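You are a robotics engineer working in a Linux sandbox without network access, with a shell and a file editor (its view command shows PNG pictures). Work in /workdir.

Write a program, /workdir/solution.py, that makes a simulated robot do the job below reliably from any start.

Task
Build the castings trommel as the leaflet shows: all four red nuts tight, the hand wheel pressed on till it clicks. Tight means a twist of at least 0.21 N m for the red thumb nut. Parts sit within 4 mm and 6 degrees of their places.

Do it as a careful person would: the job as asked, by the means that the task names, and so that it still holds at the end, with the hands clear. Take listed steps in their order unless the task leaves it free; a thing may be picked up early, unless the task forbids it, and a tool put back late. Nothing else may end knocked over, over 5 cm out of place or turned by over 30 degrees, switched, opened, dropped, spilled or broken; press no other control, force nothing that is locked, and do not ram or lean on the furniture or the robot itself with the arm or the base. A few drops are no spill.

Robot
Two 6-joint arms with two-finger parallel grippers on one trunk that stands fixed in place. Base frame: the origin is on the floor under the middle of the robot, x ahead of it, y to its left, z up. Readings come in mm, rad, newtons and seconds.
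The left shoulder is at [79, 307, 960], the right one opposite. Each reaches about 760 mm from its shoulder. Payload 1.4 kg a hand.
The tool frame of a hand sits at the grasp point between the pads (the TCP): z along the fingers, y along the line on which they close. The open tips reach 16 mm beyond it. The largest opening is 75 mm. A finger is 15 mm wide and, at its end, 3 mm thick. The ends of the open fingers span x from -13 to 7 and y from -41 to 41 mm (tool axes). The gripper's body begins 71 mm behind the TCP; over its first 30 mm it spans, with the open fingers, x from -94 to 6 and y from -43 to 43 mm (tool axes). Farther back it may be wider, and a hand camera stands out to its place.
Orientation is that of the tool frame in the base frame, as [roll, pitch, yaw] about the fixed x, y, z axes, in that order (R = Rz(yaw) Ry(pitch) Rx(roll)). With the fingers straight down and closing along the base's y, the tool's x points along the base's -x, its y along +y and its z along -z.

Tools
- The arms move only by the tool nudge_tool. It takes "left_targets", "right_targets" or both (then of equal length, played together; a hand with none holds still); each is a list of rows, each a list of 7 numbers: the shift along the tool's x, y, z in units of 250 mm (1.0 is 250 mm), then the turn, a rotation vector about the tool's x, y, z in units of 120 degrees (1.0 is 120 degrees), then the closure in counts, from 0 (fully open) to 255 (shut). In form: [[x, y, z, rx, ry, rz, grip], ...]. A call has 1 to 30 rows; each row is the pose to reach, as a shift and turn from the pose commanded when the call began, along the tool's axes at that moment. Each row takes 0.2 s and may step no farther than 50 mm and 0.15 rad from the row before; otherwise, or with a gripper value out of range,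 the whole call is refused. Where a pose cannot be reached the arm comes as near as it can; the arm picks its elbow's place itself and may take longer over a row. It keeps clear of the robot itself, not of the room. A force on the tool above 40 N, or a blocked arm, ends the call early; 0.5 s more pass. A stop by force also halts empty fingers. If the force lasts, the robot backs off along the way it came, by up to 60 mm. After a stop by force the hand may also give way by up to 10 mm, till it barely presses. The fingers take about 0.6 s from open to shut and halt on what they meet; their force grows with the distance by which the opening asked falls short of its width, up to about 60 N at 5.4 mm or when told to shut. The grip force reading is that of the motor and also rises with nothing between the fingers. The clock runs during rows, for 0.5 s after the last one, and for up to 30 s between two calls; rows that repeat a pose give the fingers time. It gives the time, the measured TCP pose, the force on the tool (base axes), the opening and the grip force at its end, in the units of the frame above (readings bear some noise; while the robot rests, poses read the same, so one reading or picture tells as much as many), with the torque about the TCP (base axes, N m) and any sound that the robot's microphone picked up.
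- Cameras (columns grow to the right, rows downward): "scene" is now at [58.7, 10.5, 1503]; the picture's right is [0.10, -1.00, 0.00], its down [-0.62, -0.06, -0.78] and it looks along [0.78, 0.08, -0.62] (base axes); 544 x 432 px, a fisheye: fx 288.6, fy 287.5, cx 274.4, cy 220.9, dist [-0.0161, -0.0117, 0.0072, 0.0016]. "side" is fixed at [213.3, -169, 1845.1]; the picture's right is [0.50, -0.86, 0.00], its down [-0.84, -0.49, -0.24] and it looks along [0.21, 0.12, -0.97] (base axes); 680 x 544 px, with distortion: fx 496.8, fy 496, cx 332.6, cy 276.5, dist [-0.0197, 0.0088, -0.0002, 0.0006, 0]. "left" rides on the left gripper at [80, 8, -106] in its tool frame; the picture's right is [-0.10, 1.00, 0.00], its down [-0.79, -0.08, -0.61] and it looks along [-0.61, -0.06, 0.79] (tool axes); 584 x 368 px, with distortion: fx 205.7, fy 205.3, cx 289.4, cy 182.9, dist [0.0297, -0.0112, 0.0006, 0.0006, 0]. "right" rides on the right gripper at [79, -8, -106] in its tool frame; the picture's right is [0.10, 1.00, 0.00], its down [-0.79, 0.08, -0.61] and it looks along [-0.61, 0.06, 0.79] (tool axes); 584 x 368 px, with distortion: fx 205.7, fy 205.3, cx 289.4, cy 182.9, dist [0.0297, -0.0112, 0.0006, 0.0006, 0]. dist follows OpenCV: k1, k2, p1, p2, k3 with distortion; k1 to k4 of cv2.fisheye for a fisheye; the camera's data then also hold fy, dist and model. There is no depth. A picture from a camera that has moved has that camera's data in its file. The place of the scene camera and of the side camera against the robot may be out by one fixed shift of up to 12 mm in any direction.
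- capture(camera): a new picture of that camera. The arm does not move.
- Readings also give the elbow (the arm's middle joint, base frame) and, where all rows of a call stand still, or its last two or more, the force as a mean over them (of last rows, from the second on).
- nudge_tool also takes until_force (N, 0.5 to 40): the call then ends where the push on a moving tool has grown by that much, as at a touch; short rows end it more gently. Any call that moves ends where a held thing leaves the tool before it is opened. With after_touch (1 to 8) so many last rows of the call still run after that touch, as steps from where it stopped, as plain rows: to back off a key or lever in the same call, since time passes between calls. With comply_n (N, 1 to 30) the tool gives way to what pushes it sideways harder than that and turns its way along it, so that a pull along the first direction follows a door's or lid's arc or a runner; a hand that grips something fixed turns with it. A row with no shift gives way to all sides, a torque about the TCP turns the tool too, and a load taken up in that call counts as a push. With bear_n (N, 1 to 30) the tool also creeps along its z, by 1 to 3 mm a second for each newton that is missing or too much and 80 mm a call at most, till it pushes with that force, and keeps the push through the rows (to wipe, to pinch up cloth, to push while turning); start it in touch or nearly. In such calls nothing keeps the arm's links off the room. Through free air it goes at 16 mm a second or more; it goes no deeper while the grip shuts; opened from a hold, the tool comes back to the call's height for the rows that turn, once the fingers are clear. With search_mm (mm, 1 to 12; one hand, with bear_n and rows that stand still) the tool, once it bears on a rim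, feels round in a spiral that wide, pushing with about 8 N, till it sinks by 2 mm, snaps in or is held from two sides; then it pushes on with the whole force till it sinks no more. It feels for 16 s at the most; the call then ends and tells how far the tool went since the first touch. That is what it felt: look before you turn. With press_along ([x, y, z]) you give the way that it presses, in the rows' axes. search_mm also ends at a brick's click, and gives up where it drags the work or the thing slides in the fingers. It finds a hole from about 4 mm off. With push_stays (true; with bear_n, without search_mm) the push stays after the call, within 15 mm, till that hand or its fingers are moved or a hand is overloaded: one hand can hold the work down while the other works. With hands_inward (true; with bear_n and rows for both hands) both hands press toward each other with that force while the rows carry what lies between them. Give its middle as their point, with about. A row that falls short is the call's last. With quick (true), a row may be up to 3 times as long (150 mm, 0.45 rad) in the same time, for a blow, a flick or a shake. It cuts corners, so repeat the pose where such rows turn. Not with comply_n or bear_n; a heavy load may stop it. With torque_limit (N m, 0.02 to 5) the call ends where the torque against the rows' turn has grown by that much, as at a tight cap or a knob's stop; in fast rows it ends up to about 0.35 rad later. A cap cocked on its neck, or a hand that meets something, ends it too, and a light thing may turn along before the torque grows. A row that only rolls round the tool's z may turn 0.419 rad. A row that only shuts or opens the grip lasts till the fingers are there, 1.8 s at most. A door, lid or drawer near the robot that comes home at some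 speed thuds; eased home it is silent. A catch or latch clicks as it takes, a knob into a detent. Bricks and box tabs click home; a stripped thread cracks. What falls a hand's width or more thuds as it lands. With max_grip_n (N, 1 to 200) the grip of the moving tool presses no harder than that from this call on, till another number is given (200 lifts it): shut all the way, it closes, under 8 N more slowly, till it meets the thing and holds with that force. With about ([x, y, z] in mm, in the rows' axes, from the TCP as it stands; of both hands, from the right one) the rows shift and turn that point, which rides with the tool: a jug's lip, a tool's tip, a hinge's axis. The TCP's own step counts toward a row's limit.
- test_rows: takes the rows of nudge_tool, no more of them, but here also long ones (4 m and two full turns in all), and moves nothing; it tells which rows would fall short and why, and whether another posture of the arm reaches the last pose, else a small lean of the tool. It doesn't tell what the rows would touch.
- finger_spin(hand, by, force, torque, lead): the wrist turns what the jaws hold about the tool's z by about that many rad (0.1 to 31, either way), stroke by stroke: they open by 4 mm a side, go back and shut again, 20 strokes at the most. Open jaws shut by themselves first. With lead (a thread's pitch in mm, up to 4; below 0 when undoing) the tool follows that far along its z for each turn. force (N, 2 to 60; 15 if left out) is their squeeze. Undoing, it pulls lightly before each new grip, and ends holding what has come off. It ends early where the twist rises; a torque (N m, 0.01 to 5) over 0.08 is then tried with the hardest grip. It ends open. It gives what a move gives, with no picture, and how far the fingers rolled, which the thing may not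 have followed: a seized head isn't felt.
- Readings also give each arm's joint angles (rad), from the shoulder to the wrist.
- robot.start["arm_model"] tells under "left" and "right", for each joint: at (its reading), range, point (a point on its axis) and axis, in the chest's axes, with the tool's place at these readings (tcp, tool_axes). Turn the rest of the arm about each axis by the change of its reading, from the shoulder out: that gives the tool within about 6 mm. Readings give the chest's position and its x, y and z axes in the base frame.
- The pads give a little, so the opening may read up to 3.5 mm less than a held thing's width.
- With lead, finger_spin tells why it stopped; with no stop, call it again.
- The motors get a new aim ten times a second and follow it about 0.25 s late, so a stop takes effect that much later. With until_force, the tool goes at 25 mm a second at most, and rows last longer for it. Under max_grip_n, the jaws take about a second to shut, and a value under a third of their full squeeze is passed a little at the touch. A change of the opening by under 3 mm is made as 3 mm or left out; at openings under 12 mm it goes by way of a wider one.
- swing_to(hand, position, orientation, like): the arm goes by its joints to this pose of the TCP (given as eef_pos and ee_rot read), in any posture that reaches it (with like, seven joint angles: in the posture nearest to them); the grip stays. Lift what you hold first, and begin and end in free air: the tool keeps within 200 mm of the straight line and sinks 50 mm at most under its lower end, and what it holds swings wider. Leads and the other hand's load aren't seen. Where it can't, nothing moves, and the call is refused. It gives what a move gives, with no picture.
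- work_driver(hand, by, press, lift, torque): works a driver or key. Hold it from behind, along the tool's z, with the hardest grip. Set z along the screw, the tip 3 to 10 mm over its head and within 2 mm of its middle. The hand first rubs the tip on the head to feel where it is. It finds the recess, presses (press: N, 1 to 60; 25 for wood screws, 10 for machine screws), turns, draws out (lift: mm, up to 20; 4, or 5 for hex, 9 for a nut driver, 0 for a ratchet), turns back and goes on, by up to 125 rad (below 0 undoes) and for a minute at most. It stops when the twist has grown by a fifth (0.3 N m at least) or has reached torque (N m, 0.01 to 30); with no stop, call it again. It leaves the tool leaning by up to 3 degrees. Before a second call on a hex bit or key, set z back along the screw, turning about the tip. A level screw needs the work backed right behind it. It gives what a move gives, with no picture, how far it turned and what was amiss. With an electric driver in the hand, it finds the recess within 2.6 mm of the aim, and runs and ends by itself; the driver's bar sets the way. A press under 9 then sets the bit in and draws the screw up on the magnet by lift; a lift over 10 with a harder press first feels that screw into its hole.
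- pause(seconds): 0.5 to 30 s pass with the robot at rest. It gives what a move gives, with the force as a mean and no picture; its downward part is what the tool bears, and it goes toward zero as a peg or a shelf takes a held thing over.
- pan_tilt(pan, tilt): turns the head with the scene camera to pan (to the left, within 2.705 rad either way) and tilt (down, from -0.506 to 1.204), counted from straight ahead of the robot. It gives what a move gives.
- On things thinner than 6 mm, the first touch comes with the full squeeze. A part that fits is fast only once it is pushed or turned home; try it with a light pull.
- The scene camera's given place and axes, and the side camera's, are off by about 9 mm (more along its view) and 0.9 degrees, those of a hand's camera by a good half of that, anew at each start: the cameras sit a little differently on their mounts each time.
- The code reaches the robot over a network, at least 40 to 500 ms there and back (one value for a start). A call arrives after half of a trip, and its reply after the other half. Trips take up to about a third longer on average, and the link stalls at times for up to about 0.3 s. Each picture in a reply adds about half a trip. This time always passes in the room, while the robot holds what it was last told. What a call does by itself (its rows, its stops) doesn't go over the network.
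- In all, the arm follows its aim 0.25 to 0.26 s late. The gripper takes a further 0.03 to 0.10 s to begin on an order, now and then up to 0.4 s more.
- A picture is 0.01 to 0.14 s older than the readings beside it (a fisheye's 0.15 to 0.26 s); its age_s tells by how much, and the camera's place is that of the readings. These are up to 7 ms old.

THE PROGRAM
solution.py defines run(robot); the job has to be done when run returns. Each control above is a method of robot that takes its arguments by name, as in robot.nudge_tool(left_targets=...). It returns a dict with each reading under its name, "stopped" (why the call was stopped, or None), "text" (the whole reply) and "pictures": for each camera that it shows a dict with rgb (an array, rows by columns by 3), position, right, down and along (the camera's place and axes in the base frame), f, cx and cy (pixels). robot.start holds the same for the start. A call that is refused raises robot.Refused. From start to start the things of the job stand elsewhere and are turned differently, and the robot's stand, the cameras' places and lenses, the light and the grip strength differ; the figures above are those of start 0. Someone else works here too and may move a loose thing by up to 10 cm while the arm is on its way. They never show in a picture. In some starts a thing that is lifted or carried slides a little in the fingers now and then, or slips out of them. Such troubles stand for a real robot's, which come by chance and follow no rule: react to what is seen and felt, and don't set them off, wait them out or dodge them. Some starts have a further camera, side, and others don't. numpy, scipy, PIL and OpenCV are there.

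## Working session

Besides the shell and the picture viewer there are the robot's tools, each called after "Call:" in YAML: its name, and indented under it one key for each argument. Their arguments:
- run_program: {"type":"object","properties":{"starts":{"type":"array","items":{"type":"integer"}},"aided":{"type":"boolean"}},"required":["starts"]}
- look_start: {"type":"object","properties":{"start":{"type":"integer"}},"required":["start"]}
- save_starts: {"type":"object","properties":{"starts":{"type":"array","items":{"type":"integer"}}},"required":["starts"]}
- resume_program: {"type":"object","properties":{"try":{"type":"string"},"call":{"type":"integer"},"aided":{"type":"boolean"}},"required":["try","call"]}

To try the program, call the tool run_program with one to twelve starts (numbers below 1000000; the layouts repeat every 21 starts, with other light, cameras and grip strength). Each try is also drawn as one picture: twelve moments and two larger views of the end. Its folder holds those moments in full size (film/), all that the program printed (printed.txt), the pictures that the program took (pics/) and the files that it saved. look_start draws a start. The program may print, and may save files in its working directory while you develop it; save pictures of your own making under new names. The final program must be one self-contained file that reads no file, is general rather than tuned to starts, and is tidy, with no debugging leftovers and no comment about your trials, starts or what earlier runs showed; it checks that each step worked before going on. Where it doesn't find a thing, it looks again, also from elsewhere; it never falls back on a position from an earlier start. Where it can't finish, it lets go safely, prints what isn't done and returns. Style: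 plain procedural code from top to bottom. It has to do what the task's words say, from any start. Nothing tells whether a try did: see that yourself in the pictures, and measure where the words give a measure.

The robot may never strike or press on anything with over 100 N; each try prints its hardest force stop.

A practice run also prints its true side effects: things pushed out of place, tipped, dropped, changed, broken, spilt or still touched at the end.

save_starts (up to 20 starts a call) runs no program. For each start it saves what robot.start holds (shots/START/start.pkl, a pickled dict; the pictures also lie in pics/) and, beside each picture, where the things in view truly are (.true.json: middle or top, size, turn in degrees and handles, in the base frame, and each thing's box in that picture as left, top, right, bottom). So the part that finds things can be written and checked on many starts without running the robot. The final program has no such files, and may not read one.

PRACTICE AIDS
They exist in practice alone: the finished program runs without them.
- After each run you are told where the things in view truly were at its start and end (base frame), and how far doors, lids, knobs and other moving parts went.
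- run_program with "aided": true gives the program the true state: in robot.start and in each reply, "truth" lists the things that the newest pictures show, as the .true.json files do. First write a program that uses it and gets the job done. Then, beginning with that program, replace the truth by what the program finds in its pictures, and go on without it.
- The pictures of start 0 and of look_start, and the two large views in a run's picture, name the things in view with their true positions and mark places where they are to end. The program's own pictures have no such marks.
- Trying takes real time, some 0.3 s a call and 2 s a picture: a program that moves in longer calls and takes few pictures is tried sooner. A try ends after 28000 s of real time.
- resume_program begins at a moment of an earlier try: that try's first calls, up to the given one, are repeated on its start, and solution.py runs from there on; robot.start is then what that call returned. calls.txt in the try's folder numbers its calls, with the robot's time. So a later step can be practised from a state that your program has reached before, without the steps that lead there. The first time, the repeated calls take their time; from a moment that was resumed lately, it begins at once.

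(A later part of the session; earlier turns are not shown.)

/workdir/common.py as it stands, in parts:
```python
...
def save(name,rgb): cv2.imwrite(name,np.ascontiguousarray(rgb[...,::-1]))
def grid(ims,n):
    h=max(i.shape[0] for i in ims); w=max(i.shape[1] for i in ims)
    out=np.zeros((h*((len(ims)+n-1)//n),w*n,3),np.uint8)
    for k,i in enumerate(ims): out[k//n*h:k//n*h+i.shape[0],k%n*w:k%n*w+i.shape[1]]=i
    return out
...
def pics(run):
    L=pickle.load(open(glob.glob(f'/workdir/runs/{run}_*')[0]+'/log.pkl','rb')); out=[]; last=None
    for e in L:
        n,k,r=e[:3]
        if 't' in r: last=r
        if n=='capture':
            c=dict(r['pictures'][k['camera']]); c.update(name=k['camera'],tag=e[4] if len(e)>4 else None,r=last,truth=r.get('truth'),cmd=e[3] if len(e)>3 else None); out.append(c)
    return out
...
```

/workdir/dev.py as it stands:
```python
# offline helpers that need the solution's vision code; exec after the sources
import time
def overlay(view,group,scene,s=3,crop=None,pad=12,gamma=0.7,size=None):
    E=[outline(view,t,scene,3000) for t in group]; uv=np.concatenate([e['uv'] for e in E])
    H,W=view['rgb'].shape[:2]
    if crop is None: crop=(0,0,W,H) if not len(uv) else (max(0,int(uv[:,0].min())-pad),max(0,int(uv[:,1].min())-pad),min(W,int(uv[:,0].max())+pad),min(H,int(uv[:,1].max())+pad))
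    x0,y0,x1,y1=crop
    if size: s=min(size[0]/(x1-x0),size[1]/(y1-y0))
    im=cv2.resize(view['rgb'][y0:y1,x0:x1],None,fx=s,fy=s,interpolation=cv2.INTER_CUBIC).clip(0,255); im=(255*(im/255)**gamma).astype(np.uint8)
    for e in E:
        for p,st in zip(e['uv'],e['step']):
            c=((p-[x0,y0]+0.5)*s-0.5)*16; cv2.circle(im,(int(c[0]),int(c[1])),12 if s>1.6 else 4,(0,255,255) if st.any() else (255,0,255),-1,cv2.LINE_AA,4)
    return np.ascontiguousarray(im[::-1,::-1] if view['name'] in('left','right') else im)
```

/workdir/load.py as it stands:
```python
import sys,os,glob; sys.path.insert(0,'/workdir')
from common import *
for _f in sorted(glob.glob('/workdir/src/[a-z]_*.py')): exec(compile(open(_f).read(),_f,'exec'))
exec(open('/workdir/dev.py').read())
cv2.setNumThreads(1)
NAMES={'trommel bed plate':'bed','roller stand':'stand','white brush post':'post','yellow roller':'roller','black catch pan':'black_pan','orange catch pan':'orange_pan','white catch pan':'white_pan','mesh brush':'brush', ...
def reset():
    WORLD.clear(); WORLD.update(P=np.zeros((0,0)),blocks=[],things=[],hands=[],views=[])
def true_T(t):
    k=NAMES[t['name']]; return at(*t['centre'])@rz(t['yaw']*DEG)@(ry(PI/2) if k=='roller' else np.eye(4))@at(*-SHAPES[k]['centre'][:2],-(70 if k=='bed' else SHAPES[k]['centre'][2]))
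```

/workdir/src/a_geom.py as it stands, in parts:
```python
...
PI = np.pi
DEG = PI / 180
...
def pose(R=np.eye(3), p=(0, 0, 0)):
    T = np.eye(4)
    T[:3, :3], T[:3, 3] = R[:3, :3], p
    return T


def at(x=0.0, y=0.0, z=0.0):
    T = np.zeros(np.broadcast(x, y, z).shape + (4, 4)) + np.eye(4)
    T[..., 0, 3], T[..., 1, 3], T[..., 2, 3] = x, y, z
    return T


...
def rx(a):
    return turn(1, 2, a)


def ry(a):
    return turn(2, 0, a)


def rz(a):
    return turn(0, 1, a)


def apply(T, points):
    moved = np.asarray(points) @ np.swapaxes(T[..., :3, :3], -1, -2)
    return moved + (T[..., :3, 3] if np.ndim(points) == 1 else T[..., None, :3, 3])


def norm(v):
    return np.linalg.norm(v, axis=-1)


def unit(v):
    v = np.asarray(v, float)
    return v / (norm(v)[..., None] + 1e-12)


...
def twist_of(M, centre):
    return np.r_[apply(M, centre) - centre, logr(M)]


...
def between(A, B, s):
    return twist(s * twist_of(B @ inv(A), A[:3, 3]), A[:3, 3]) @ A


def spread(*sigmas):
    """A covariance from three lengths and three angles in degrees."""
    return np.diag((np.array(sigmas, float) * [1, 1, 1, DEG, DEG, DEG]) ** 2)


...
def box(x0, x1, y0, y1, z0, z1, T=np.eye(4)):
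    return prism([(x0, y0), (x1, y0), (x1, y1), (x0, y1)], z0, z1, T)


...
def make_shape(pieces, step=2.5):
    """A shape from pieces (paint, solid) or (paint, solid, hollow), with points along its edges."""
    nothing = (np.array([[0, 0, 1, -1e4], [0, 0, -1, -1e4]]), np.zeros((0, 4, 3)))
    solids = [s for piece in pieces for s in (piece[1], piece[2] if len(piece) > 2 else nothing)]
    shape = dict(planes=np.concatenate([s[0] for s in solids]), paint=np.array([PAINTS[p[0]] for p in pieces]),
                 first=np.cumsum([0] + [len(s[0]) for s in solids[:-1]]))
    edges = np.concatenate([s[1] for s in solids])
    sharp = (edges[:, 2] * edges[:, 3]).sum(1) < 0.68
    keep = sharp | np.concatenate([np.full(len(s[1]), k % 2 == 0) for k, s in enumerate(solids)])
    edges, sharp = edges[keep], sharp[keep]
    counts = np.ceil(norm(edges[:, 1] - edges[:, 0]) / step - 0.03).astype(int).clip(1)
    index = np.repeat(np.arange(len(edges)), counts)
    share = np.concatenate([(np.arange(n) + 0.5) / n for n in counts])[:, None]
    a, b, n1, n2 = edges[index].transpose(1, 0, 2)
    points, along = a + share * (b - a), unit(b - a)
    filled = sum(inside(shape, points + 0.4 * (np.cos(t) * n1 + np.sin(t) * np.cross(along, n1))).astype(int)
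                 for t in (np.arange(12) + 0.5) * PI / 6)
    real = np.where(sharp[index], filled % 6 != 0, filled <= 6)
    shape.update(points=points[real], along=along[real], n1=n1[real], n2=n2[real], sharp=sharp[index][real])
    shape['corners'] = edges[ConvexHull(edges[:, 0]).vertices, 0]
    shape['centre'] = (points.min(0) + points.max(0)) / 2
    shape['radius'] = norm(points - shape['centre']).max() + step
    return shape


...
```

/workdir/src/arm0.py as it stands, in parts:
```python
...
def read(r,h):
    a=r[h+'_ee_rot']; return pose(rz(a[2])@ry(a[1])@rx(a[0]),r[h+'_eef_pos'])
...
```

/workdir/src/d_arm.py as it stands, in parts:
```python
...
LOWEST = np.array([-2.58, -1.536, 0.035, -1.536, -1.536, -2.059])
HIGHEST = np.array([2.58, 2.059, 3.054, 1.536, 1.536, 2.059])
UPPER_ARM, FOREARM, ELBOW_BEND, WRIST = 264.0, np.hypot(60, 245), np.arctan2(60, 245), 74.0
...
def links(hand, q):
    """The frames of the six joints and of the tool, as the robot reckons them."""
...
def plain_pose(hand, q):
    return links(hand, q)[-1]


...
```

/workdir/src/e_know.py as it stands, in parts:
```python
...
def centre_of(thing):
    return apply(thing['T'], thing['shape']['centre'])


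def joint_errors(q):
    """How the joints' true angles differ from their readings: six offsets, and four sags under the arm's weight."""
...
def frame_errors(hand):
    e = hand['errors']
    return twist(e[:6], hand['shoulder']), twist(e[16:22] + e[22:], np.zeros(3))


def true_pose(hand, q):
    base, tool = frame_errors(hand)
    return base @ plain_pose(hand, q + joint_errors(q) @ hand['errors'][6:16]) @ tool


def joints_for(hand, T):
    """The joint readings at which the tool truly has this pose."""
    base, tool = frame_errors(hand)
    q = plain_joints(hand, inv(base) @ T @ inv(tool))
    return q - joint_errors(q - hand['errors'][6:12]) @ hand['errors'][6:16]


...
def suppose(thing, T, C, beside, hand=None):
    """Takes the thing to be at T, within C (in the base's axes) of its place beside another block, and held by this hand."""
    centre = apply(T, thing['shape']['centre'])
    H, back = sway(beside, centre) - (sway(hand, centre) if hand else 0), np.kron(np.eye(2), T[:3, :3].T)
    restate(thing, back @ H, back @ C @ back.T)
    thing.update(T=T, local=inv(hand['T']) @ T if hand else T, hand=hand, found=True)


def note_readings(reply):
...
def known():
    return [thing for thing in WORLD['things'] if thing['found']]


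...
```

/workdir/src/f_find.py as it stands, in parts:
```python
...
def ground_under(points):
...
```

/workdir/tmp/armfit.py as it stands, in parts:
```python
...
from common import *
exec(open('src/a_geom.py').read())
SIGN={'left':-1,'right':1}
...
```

View /workdir/runs/007_start0/film.png

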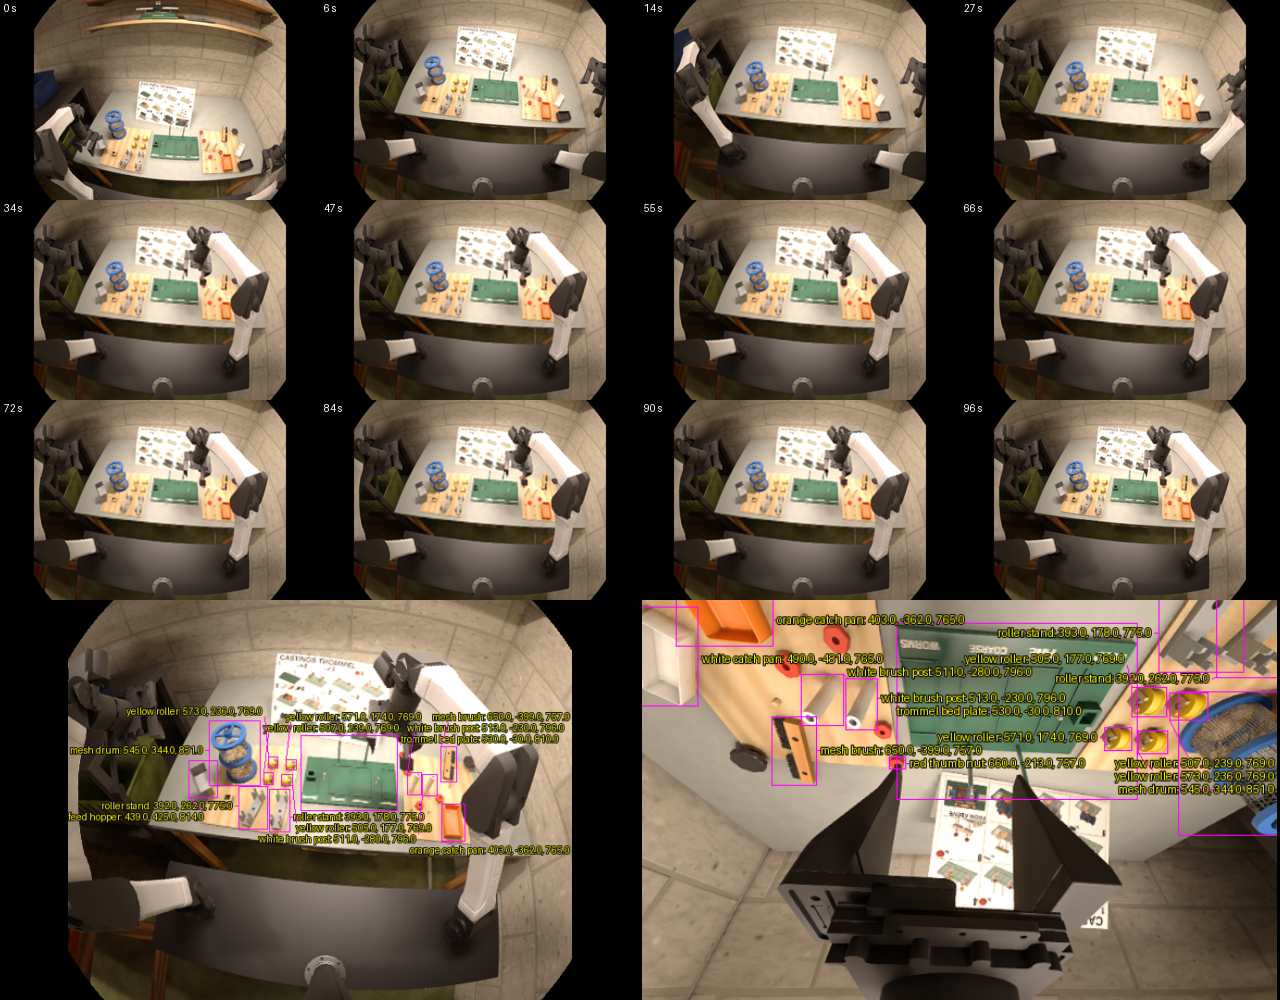

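```bash
cd /workdir && python3 - <<'EOF'
s=open('src/a_geom.py').read()
s=s.replace('''    shape['centre'] = (points.min(0) + points.max(0)) / 2
''','''    shape['centre'], shape['half'] = (points.min(0) + points.max(0)) / 2, np.ptp(points, axis=0) / 2
    shape['walls'] = np.concatenate([np.r_[solid[:, 3], hollow[:, 3] + 100 * ((rims[:, 0] @ hollow[:, :3].T).max(0) < hollow[:, 3])]
                                     for (solid, rims), (hollow, _) in zip(solids[0::2], solids[1::2])])
''')
open('src/a_geom.py','w').write(s)
EOF
cat > src/g_move.py <<'EOF'


# ---------------------------------------------------------------- keeping clear

FINGER_BALLS = np.array([(x, r, z, r) for z, x0, r, n in ((14.5, -8, 1.5, 3), (9, -12, 1.8, 4), (3, -16, 2.2, 4), (-4, -21, 2.6, 4),
                                                         (-12, -28, 3.3, 5), (-21, -37, 4.7, 5), (-32, -50, 7, 5), (-44, -70, 10, 5))
                         for x in np.linspace(x0 + r, 7.5 - r, n)] + [(x, 12, -60, 14) for x in np.linspace(-86, -4, 5)])
HAND_BALLS = np.array([(x, y, -80, 19) for x in np.linspace(-84, -9, 4) for y in (-28, 0, 28)]
                      + [(-44, 0, -120, 35), (-44, 0, -165, 35), (15, 0, -117, 14), (38, 0, -117, 14), (60, 0, -117, 15), (87, 0, -116, 23)])
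LINK_BALLS = [(4, (-65, 0, 0), 40), (3, (-45, 0, 35), 40), (3, (0, 0, 0), 48), (2, (-60, 0, 180), 38), (2, (-60, 0, 110), 38),
              (2, (-20, 0, 20), 65), (1, (0, 0, 170), 42), (1, (0, 0, 90), 42), (1, (0, 0, 0), 62)]
RADII = np.r_[FINGER_BALLS[:, 3], FINGER_BALLS[:, 3], HAND_BALLS[:, 3], [r for _, _, r in LINK_BALLS]]
ROOM = dict(T=np.eye(4), shape=make_shape([('grey', box(-120, 130, -380, 380, 860, 898)), ('grey', box(-90, 70, -70, 70, 0, 1500)),
                                           ('grey', box(0, 1200, 800, 900, 0, 1500)), ('grey', box(0, 1200, -900, -720, 0, 1500))], 500))


def gaps(points, radii, things, far=40.0):
    """For each ball its distance from the nearest of the things, up to far."""
    flat, r = points.reshape(-1, 3).astype(np.float32), np.broadcast_to(radii, points.shape[:-1]).ravel()
    gap, low, high = np.full(len(flat), far), flat.min(0, initial=1e4), flat.max(0, initial=-1e4)
    for thing in things:
        shape, centre = thing['shape'], centre_of(thing)
        if norm(np.clip(centre, low, high) - centre) < shape['radius'] + far + 65:
            local = apply(inv(thing['T']).astype(np.float32), flat)
            x, y, z = (np.abs(local - np.float32(shape['centre'])) - np.float32(shape['half'])).T
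            near = np.flatnonzero(np.maximum(np.maximum(x, y), z) - r < gap)
            for k in np.array_split(near, len(near) // 4000 + 1)[:len(near)]:
                d = np.maximum.reduceat(local[k] @ np.float32(shape['planes'][:, :3].T) - np.float32(shape['walls']), shape['first'], 1)
                gap[k] = np.minimum(gap[k], np.maximum(d[:, 0::2], -d[:, 1::2]).min(1) - r[k])
    return gap.reshape(points.shape[:-1])


def balls_of(hand, q, opening):
    """The centres of balls that fill the fingers, the hand and the arm, for each row of joint angles."""
    base, tool = frame_errors(hand)
    frames = links(hand, q + joint_errors(q) @ hand['errors'][6:16])
    T, finger = base @ frames[-1] @ tool, FINGER_BALLS[:, :3] + np.multiply.outer(opening, Y)[..., None, :] / 2
    arm = np.stack([apply(base @ frames[k], p) for k, p, _ in LINK_BALLS], 1)
    return np.concatenate([apply(T, finger), apply(T, finger * [1, -1, 1]), apply(T, HAND_BALLS[:, :3]), arm], 1)


def obstacles(*but):
    return [thing for thing in known() if not thing['hand'] and not any(thing is other for other in but)] + [ROOM]


def skin_of(thing):
    points = thing['shape']['points']
    return points[::len(points) // 150 + 1]


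def clearance(hand, q, opening, things, carried=None, alone=False):
    """For each row of joint angles, how far the arm and what it carries stay from things, itself and the other arm."""
    balls = balls_of(hand, q, opening)
    gap, big = gaps(balls[:, :-3], RADII[:-3], things).min(1), np.r_[1, 41, np.flatnonzero(RADII > 9)]
    pairs = [(big[:-9], balls[:, -3:], RADII[-3:])]
    if not alone:
        other = other_hand(hand)
        pairs.append((big, balls_of(other, other['q'][None], other['width'])[:, big], RADII[big]))
    for mine, theirs, radii in pairs:
        gap = np.minimum(gap, (norm(balls[:, mine, None] - theirs[:, None]) - RADII[mine, None] - radii).min((1, 2)))
    if carried:
        skin = apply(true_pose(hand, q) @ carried['local'], skin_of(carried))
        gap = np.minimum(gap, gaps(skin, 0.0, things).min(1))
        gap = np.minimum(gap, (norm(skin[:, ::5, None] - balls[:, None, -6:]) - RADII[-6:]).min((1, 2)))
    return gap


def other_hand(hand):
    return WORLD['hands'][hand is WORLD['hands'][0]]


def joint_room(q):
    """How far the joints are from their limits, and the elbow from being straight."""
    return np.minimum(np.minimum(q - LOWEST, HIGHEST - q).min(-1), 0.5 * (q[..., 2] - ELBOW_BEND - 0.25))


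# ---------------------------------------------------------------- moving

SHUT = 0.0
BACKLASH = np.array([5, 9, 9, 8, 5, 5]) / 1000
STIFFNESS = np.array([80, 80, 80, 10, 10, 10]) * 1000.0


def call(name, **arguments):
    reply = getattr(WORLD['robot'], name)(**arguments)
    if 't' in reply:
        note_readings(reply)
    return reply


def play(moves, **options):
    """Plays (hand, poses, openings) together, one row for each pose. Tells whether all the rows ran."""
    count = max(len(poses) for _, poses, _ in moves)
    for first in range(0, count, 30):
        targets = {}
        for hand, poses, openings in moves:
            k = np.arange(first, min(first + 30, count)).clip(0, len(poses) - 1)
            steps, openings = inv(hand['aim']) @ np.asarray(poses)[k], np.broadcast_to(openings, len(poses))[k]
            turns = Rotation.from_matrix(steps[:, :3, :3]).as_rotvec() / (120 * DEG)
            targets[hand['name'] + '_targets'] = np.c_[steps[:, :3, 3] / 250, turns, np.clip(255 - 3.4 * openings, 0, 255)].tolist()
            hand.update(aim=poses[k[-1]], opening=openings[-1])
        reply = call('nudge_tool', **targets, **options)
        if reply['stopped'] or 'out of reach' in reply['text']:
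            for hand, _, _ in moves:
                hand['aim'] = plain_pose(hand, hand['q'])
            return False
    return True


def rows_to(start, poses, stride=45.0):
    """The poses, with more put between them where they lie over a stride apart."""
    rows = []
    for A, B in zip([start] + list(poses), poses):
        d = twist_of(B @ inv(A), A[:3, 3])
        count = int(max(norm(d[:3]) / stride, norm(d[3:]) / 0.14)) + 1
        rows += [between(A, B, (k + 1) / count) for k in range(count)]
    return rows


def follow(hand, q, opening=None, stride=45.0, **options):
    rows = rows_to(hand['aim'], plain_pose(hand, np.clip(q, LOWEST + [0, 0, 0.3, 0, 0, 0], HIGHEST)), stride)
    done = play([(hand, rows, hand['opening'] if opening is None else opening)], **options)
    if hand['holds'] and hand['opening'] == SHUT and hand['width'] < 0.5 * hand['grip'] - 1:
        lose(hand)
    return done


def lose(hand):
    thing = hand['holds']
    suppose(thing, thing['T'], spread(20, 20, 20, 20, 20, 20), hand)
    thing['found'], hand['holds'] = False, None
    raise RuntimeError('the ' + thing['kind'] + ' slipped out of the fingers')


def set_fingers(hand, opening, **options):
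    play([(hand, [hand['aim']] * 2, opening)], **options)


def spaced(hand, corners, stride, eased=False):
    """Joint angles along a broken line, about a stride apart for the hand."""
    dense = np.concatenate([np.linspace(a, b, 12) for a, b in zip(corners, corners[1:])])
    poses = plain_pose(hand, dense)
    turns = norm(np.diff(poses[:, :3, :3], axis=0).reshape(-1, 9)) / 2 ** 0.5
    way = np.r_[0, np.cumsum(np.maximum(norm(np.diff(poses[:, :3, 3], axis=0)), 320 * turns) + 1e-6)]
    steps = np.ones(int(way[-1] / stride) + 1)
    marks = np.cumsum(np.r_[0.35, 0.7, steps[2:], 0.65, 0.3, 0.1] if eased else np.r_[0, steps])
    return np.stack([np.interp(marks / marks[-1] * way[-1], way, column) for column in dense.T], 1)


def route(hand, goal, opening):
    """A clear broken line of joint angles to the goal: straight, or lifted and drawn in at either end."""
    lift, draw, things = np.array([0, -1, 0, 1, 0, 0]), np.array([0, -0.5, 1, -0.5, 0, 0]), obstacles()
    ends = np.array([hand['q'], goal])
    heights = true_pose(hand, ends)[:, 2, 3]
    detours = [np.zeros((2, 6))] + [np.outer(np.maximum(top - heights, 25) / 430, lift) + back * draw
                                    for back in (0, 0.5) for top in (0, 860, 920, 980, 1050, 1130)]
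    detours += [np.outer(RANDOM.uniform(0, 0.8, 2), lift) + np.outer(RANDOM.uniform(-0.3, 1, 2), draw) + RANDOM.normal(size=(2, 6)) * 0.15
                for _ in range(40)]
    best = (-14, None)
    for detour in detours:
        corners = np.r_[ends[:1], np.clip(ends + detour, LOWEST + [0.02, 0.02, 0.5, 0.02, 0.02, 0.02], HIGHEST - 0.02), ends[1:]]
        q = spaced(hand, corners, 16)
        gap, count = clearance(hand, q, opening, things, hand['holds']), np.arange(len(q))
        due = np.minimum(np.minimum(gap[0] + 3 * count, gap[-1] + 3 * count[::-1]) - 1, 24)
        best = max(best, ((gap - due).min(), corners), key=lambda option: option[0])
        if best[0] > -1:
            break
    if best[1] is None:
        raise RuntimeError('no clear way for the ' + hand['name'] + ' arm')
    return best[1]


def travel(hand, goal, opening=None):
    """Takes the arm to these joint angles along a clear way."""
    opening = hand['opening'] if opening is None else opening
    for _ in range(3):
        corners = route(hand, goal, max(opening, hand['width'] * bool(hand['holds'])))
        if follow(hand, np.r_[spaced(hand, corners, 42, eased=True), [goal]], opening):
            return
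    raise RuntimeError('the ' + hand['name'] + ' arm was stopped on its way')


def park(hand):
    goal = np.array([0.35 * hand['side'], -0.3, 1.5, 1.2, 0, 0])
    if np.abs(hand['q'] - goal).max() > 0.1:
        travel(hand, goal)


def shifted(T, by):
    return at(*np.moveaxis(by, -1, 0)) @ T


def approach(hand, T, back, stride=9.0, free=True):
    """Brings the tool in a straight line from T + back to T, each joint coming from one side so that its lag is known."""
    count = int(norm(back) / stride) + 2
    left = np.r_[1, np.linspace(1, 0, count + 1)[:-1], 0.5 / count, 0.15 / count, 0]
    q = joints_for(hand, shifted(T, np.outer(left, back)))
    lag = BACKLASH * np.sign(q[-1] - q[-4] + 1e-9)
    done = follow(hand, q + np.outer(np.minimum(np.arange(len(q)).clip(1) * 1.1 - 2.6, 1), lag), stride=20)
    aim = plain_pose(hand, hand['q'] + lag)
    if done and free:
        hand['aim'] = aim
    return done


def glide(hand, T, stride=10.0, opening=None):
    """Moves the tool in a straight line from where it is to T."""
    q = joints_for(hand, np.array([hand['T']] + rows_to(hand['T'], [between(hand['T'], T, 0.06), T], stride)))
    return follow(hand, q[1:] + np.clip(4 * np.diff(q, axis=0), -BACKLASH, BACKLASH), opening)


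def miss_of(T, goal):
    return twist_of(goal @ inv(T), T[:3, 3])
EOF
cat > src/h_plan.py <<'EOF'


# ---------------------------------------------------------------- choosing grasps

DOWN = ry(PI)
TILTS = np.arange(-30, 61, 10)


def pinches(frames, width, depth, tilts=TILTS, flips=(0, PI), gap=7.0, cost=0.0, most=16.0, aside=0.0):
    """Grasps that close along each frame's y and come along its z, tilted about y, with the tips at most depth beyond it."""
    return [dict(G=F @ rz(flip) @ ry(-a) @ at(aside, 0, reach - 16), width=width, gap=min(gap, (75 - width) / 2),
                 cost=cost + 0.5 * (a - 0.25) ** 2)
            for F in frames for flip in flips for a in np.multiply(tilts, DEG)
            for reach in [np.clip((depth - 7.5 * abs(np.sin(a)) - aside * np.sin(a)) / max(np.cos(a), 0.1), 2, most)]]


def pan_grasps(half):
    return (pinches([at(0, y, 27) @ DOWN for y in (-25, 0, 25)], 2 * half, 9, flips=[0])
            + pinches([at(half - 0.9, y, 27) @ DOWN for y in (-20, 0, 20)], 1.8, 9, cost=0.3)
            + pinches([at(x, 54.1, 27) @ rz(PI / 2) @ DOWN for x in (-8, 0, 8)], 1.8, 9, cost=0.3))


GRASPS = dict(
    stand=pinches([at(0, 42, 34) @ rz(PI / 2) @ DOWN], 30, 13)
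    + pinches([at(x, 42, 42) @ DOWN for x in (-8, 8)], 22, 14, np.arange(-40, 71, 10), cost=1.5, most=12),
    nut=pinches([at(0, 0, 11.5) @ rz(PI / 2) @ DOWN], 27.6, 7, flips=[0], gap=6),
    roller=pinches([ry(PI / 2)], 36, 17.5, flips=[0], gap=6, aside=5.5, most=17),
    post=pinches([at(0, 0, 82) @ DOWN], 18, 20, np.arange(-20, 91, 10), flips=[0], most=12, aside=3),
    black_pan=pan_grasps(30), orange_pan=pan_grasps(30), white_pan=pan_grasps(20.5),
    brush=pinches([at(x, 9, 13) @ DOWN for x in (-3, 0, 3)], 22, 6.5),
    drum=pinches([at(51, 0, 90) @ ry(-PI / 2) @ rz(PI / 2)], 10, 3.5, np.arange(-20, 21, 10), gap=9),
    hopper=pinches([at(-8, 0, 112) @ DOWN], 56, 30, np.arange(-90, 91, 15), most=12, gap=9)
    + pinches([at(0, 0, 91) @ rz(a) @ at(24) @ DOWN for a in (PI / 2, -PI / 2)], 60, 30, np.arange(-135, 136, 15), most=12, cost=1.5)
    + pinches([at(-4, 0, z) @ rz(a) @ DOWN for a in (0, PI / 2) for z in (20, 45)], 18, 30, np.arange(-150, 151, 15), most=8, cost=2),
    wheel=pinches([at(0, 0, 20) @ DOWN], 54.4, 12, np.arange(-30, 56, 5), flips=[0], gap=8, most=12))


def spins(count):
    return rz(np.arange(count) * 2 * PI / count)


ALIKE = dict(stand=spins(2), nut=spins(6), roller=np.r_[spins(36), spins(36) @ rx(PI)], post=spins(24), drum=spins(36), wheel=spins(24),
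             black_pan=spins(2), orange_pan=spins(2), white_pan=spins(2), brush=spins(1), hopper=spins(1))


def way_back(tools, length=45.0):
    """The way by which open fingers leave a grasp: up and back, square to the line on which they close."""
    way, closing = Z - tools[..., :3, 2], tools[..., :3, 1]
    return length * unit(way - (way * closing).sum(-1, keepdims=True) * closing)


def strain(hand, tools):
    """A cost for each tool pose that grows near the joints' limits, and is endless beyond them."""
    room = joint_room(joints_for(hand, tools))
    return np.where(room > 0.04, 40 * np.maximum(0.3 - room, 0) ** 2, np.inf)


def tool_costs(hand, tools, openings, lift, things, limit=400):
    """A cost for each tool pose from its reach and its room, there, on the way back and when lifted."""
    shape, tools = tools.shape[:-2], tools.reshape(-1, 4, 4)
    openings, back = np.broadcast_to(openings, shape).ravel(), way_back(tools)
    stations = np.array([shifted(tools, by + 0 * back) for by in (0, 0.3 * back, back, 0.5 * lift, lift)])
    costs = strain(hand, stations[::2]).max(0)
    costs[np.argsort(costs)[limit:]] = np.inf
    for k, station in enumerate(stations):
        alive = np.flatnonzero(costs < np.inf)
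        if len(alive):
            gap = clearance(hand, joints_for(hand, station[alive]), openings[alive], things[:len(things) - (k > 2)], alone=True)
            costs[alive] += np.where(gap > 0.3, 0.06 * np.maximum((5, 6, 12, 6, 8)[k] - gap, 0) ** 2 / (1 + k), np.inf)
    return costs.reshape(shape)


def pick_costs(hand, thing, T, grasps, slant=0.0):
    """Costs and tool poses for taking the thing at T: rows for its like turns, columns for the grasps."""
    tools = T @ ALIKE[thing['kind']][:, None] @ np.array([g['G'] for g in grasps]) @ at(z=9) @ rx(slant) @ at(z=-9)
    openings = [min(g['width'] + 2 * g['gap'] + 20 * abs(slant), 75) for g in grasps]
    costs = tool_costs(hand, tools, openings, 35 * Z, obstacles(thing) + [dict(shape=thing['shape'], T=T)])
    return costs + [g['cost'] for g in grasps] + 12 * abs(slant), tools


def place_costs(hand, thing, goals, lift, grasps):
    """Costs for setting the thing down from goal + lift: rows for the goals, which look alike, columns for the grasps."""
    tools = goals[:, None] @ np.array([g['G'] for g in grasps])
    return tool_costs(hand, tools, [g['width'] + 4 for g in grasps], lift, obstacles(thing) + [ROOM])


def best_picks(hand, thing, slants):
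    """For each grasp the cost and the tool pose of its best way to take the thing where it is."""
    options = [pick_costs(hand, thing, thing['T'], GRASPS[thing['kind']], slant) for slant in slants]
    costs, tools = (np.concatenate(part) for part in zip(*options))
    return costs.min(0), tools[costs.argmin(0), np.arange(costs.shape[1])]


def free_spots(thing, count):
    """Poses in which the thing could stand free on level ground: upright, or lying as it does now."""
    skin, front = skin_of(thing), the('table')['T'][0, 3]
    rests = [np.eye(4)] if thing['T'][2, 2] > 0.9 else [np.eye(4), pose(thing['T'])]
    rests = np.array([at(*-apply(R, thing['shape']['centre'])[:2], -apply(R, thing['shape']['points'])[:, 2].min()) @ R for R in rests])
    x, y, yaw = RANDOM.uniform((front + 20, -450, -PI), (600, 550, PI), (count, 3)).T
    spots = at(x, y, ground_under(np.c_[x, y, 0 * x + TABLE])) @ rz(yaw) @ rests[np.arange(count) % len(rests)]
    points = apply(spots, skin[::3])
    level = np.ptp(ground_under(points + 5 * unit(points - points.mean(1, keepdims=True))), axis=1) == 0
    level &= points[..., 0].min(1) > front + 10
    spots, points = spots[level], points[level]
    points[..., 2] = np.maximum(points[..., 2], ground_under(points) + 9)
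    on_bed = (np.abs(apply(inv(the('bed')['T']), points)[..., :2]) < (160, 100)).all(-1).any(1)
    return spots[(gaps(points, 0.0, obstacles(thing)).min(1) > 8) & ~on_bed]


def stopover(thing, picks, places):
    """The best (cost, hand, grasp number, spot) for setting the thing down where a hand can take it on to its place."""
    kind, spots = thing['kind'], free_spots(thing, 1500)[:300]
    grasps, turns = GRASPS[kind], ALIKE[kind][::max(len(ALIKE[kind]) // 12, 1)]
    legs = [[(hand, k, costs[k]) for hand, costs in zip(WORLD['hands'], leg) for k in [np.argsort(costs)[:min(14, (costs < np.inf).sum())]]
             if len(k)] for leg in (picks, places)]
    if not (legs[0] and legs[1] and len(spots)):
        return np.inf, None, None, None
    rough = sum(np.min([(strain(hand, spots[:, None, None] @ turns[:, None] @ np.array([grasps[i]['G'] for i in k])) + costs).min((1, 2))
                        for hand, k, costs in leg], 0) for leg in legs)
    best = (np.inf, None, None, None)
    for n in np.argsort(rough)[:25]:
        if rough[n] < best[0] - 0.5:
            first, second = (min(((pick_costs(hand, thing, spots[n], [grasps[i] for i in k])[0].min(0) + costs, hand, k)
                                  for hand, k, costs in leg), key=lambda option: option[0].min()) for leg in legs)
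            option = (first[0].min() + second[0].min(), first[1], first[2][first[0].argmin()], spots[n])
            best = min(best, option, key=lambda option: option[0])
    return best


def plan_transfer(thing, goals, lift):
    """Which hand takes the thing and how, and where it first sets it down if no grasp serves at both ends."""
    grasps, hands = GRASPS[thing['kind']], WORLD['hands']
    places = np.array([place_costs(hand, thing, goals, lift, grasps).min(0) for hand in hands])
    for slants in ([0], [0, 0.2, -0.2, 0.4, -0.4]):
        picks, tools = (np.array(part) for part in zip(*[best_picks(hand, thing, slants) for hand in hands]))
        h, k = np.unravel_index((picks + places).argmin(), picks.shape)
        best = (picks[h, k] + places[h, k], hands[h], k, None)
        if best[0] < 4:
            break
    if best[0] > 6:
        cost, *rest = stopover(thing, picks, places)
        best = min(best, (cost + 4, *rest), key=lambda option: option[0])
    cost, hand, k, spot = best
    if cost == np.inf:
        raise RuntimeError('no grasp takes the ' + thing['kind'] + ' to its place')
    return dict(grasps[k], hand=hand, tool=inv(thing['T']) @ tools[int(hand is hands[1]), k], spot=spot, total=cost, number=k)
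EOF
python3 - <<'EOF'
exec(open('/workdir/load.py').read())
P=pics('005'); print([(i,p['name'],p['tag']) for i,p in enumerate(P)])
P=pics('004'); print([(i,p['name'],p['tag']) for i,p in enumerate(P)])
print(len(RADII),len(FINGER_BALLS),{k:len(v) for k,v in GRASPS.items()})
EOF
```

```text
[(0, 'left', 'drum'), (1, 'left', 'drum'), (2, 'left', 'drum'), (3, 'left', 'drum'), (4, 'left', 'drum'), (5, 'left', 'drum'), (6, 'left', 'drum'), (7, 'left', 'hopper'), (8, 'left', 'hopper'), (9, 'left', 'finger'), (10, 'right', 'finger'), (11, 'left', 'finger'), (12, 'right', 'finger'), (13, 'left', 'finger'), (14, 'right', 'finger'), (15, 'left', 'finger'), (16, 'right', 'finger'), (17, 'left', 'finger'), (18, 'right', 'finger'), (19, 'right', 'hand'), (20, 'right', 'hand'), (21, 'right', 'hand'), (22, 'right', 'hand'), (23, 'left', 'push'), (24, 'left', 'push'), (25, 'left', 'push')]
[(0, 'left', 'bed'), (1, 'left', 'bed'), (2, 'left', 'bed'), (3, 'left', 'bed'), (4, 'left', 'sock'), (5, 'left', 'sock'), (6, 'left', 'sock'), (7, 'left', 'stand'), (8, 'left', 'stand'), (9, 'left', 'stand'), (10, 'left', 'stand'), (11, 'left', 'roller'), (12, 'left', 'roller'), (13, 'left', 'roller'), (14, 'left', 'roller'), (15, 'left', 'hopper'), (16, 'left', 'hopper'), (17, 'left', 'hopper'), (18, 'left', 'hopper'), (19, 'left', 'drum'), (20, 'left', 'drum'), (21, 'left', 'drum'), (22, 'left', 'drum'), (23, 'left', 'leaf'), (24, 'left', 'leaf'), (25, 'left', 'leaf'), (26, 'left', 'park'), (27, 'right', 'bed'), (28, 'right', 'bed'), (29, 'right', 'bed'), (30, 'right', 'bed'), (31, 'right', 'leaf'), (32, 'right', 'leaf'), (33, 'right', 'leaf'), (34, 'right', 'leaf'), (35, 'right', 'brush'), (36, 'right', 'brush'), (37, 'right', 'brush'), (38, 'right', 'wheel'), (39, 'right', 'wheel'), (40, 'right',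 'wheel'), (41, 'right', 'post'), (42, 'right', 'post'), (43, 'right', 'nut'), (44, 'right', 'nut'), (45, 'right', 'pans'), (46, 'right', 'pans'), (47, 'right', 'pans'), (48, 'right', 'white'), (49, 'right', 'white'), (50, 'right', 'hand'), (51, 'left', 'hand'), (52, 'right', 'hand'), (53, 'left', 'hand'), (54, 'right', 'hand'), (55, 'left', 'hand'), (56, 'right', 'hand'), (57, 'left', 'hand')]
107 40 {'stand': 68, 'nut': 10, 'roller': 10, 'post': 12, 'black_pan': 150, 'orange_pan': 150, 'white_pan': 150, 'brush': 60, 'drum': 10, 'hopper': 270, 'wheel': 18}
```

```bash
cd /workdir && python3 - <<'EOF'
from common import *
P=pics('005'); Q=pics('004')
ims=[cv2.resize(p['rgb'][20:230,170:410][::-1,::-1],None,fx=1.7,fy=1.7,interpolation=cv2.INTER_CUBIC) for p in P[:6]+Q[38:40]]
save('tmp/a.png',grid(ims,4))
EOF
```

```text
(no output)
```

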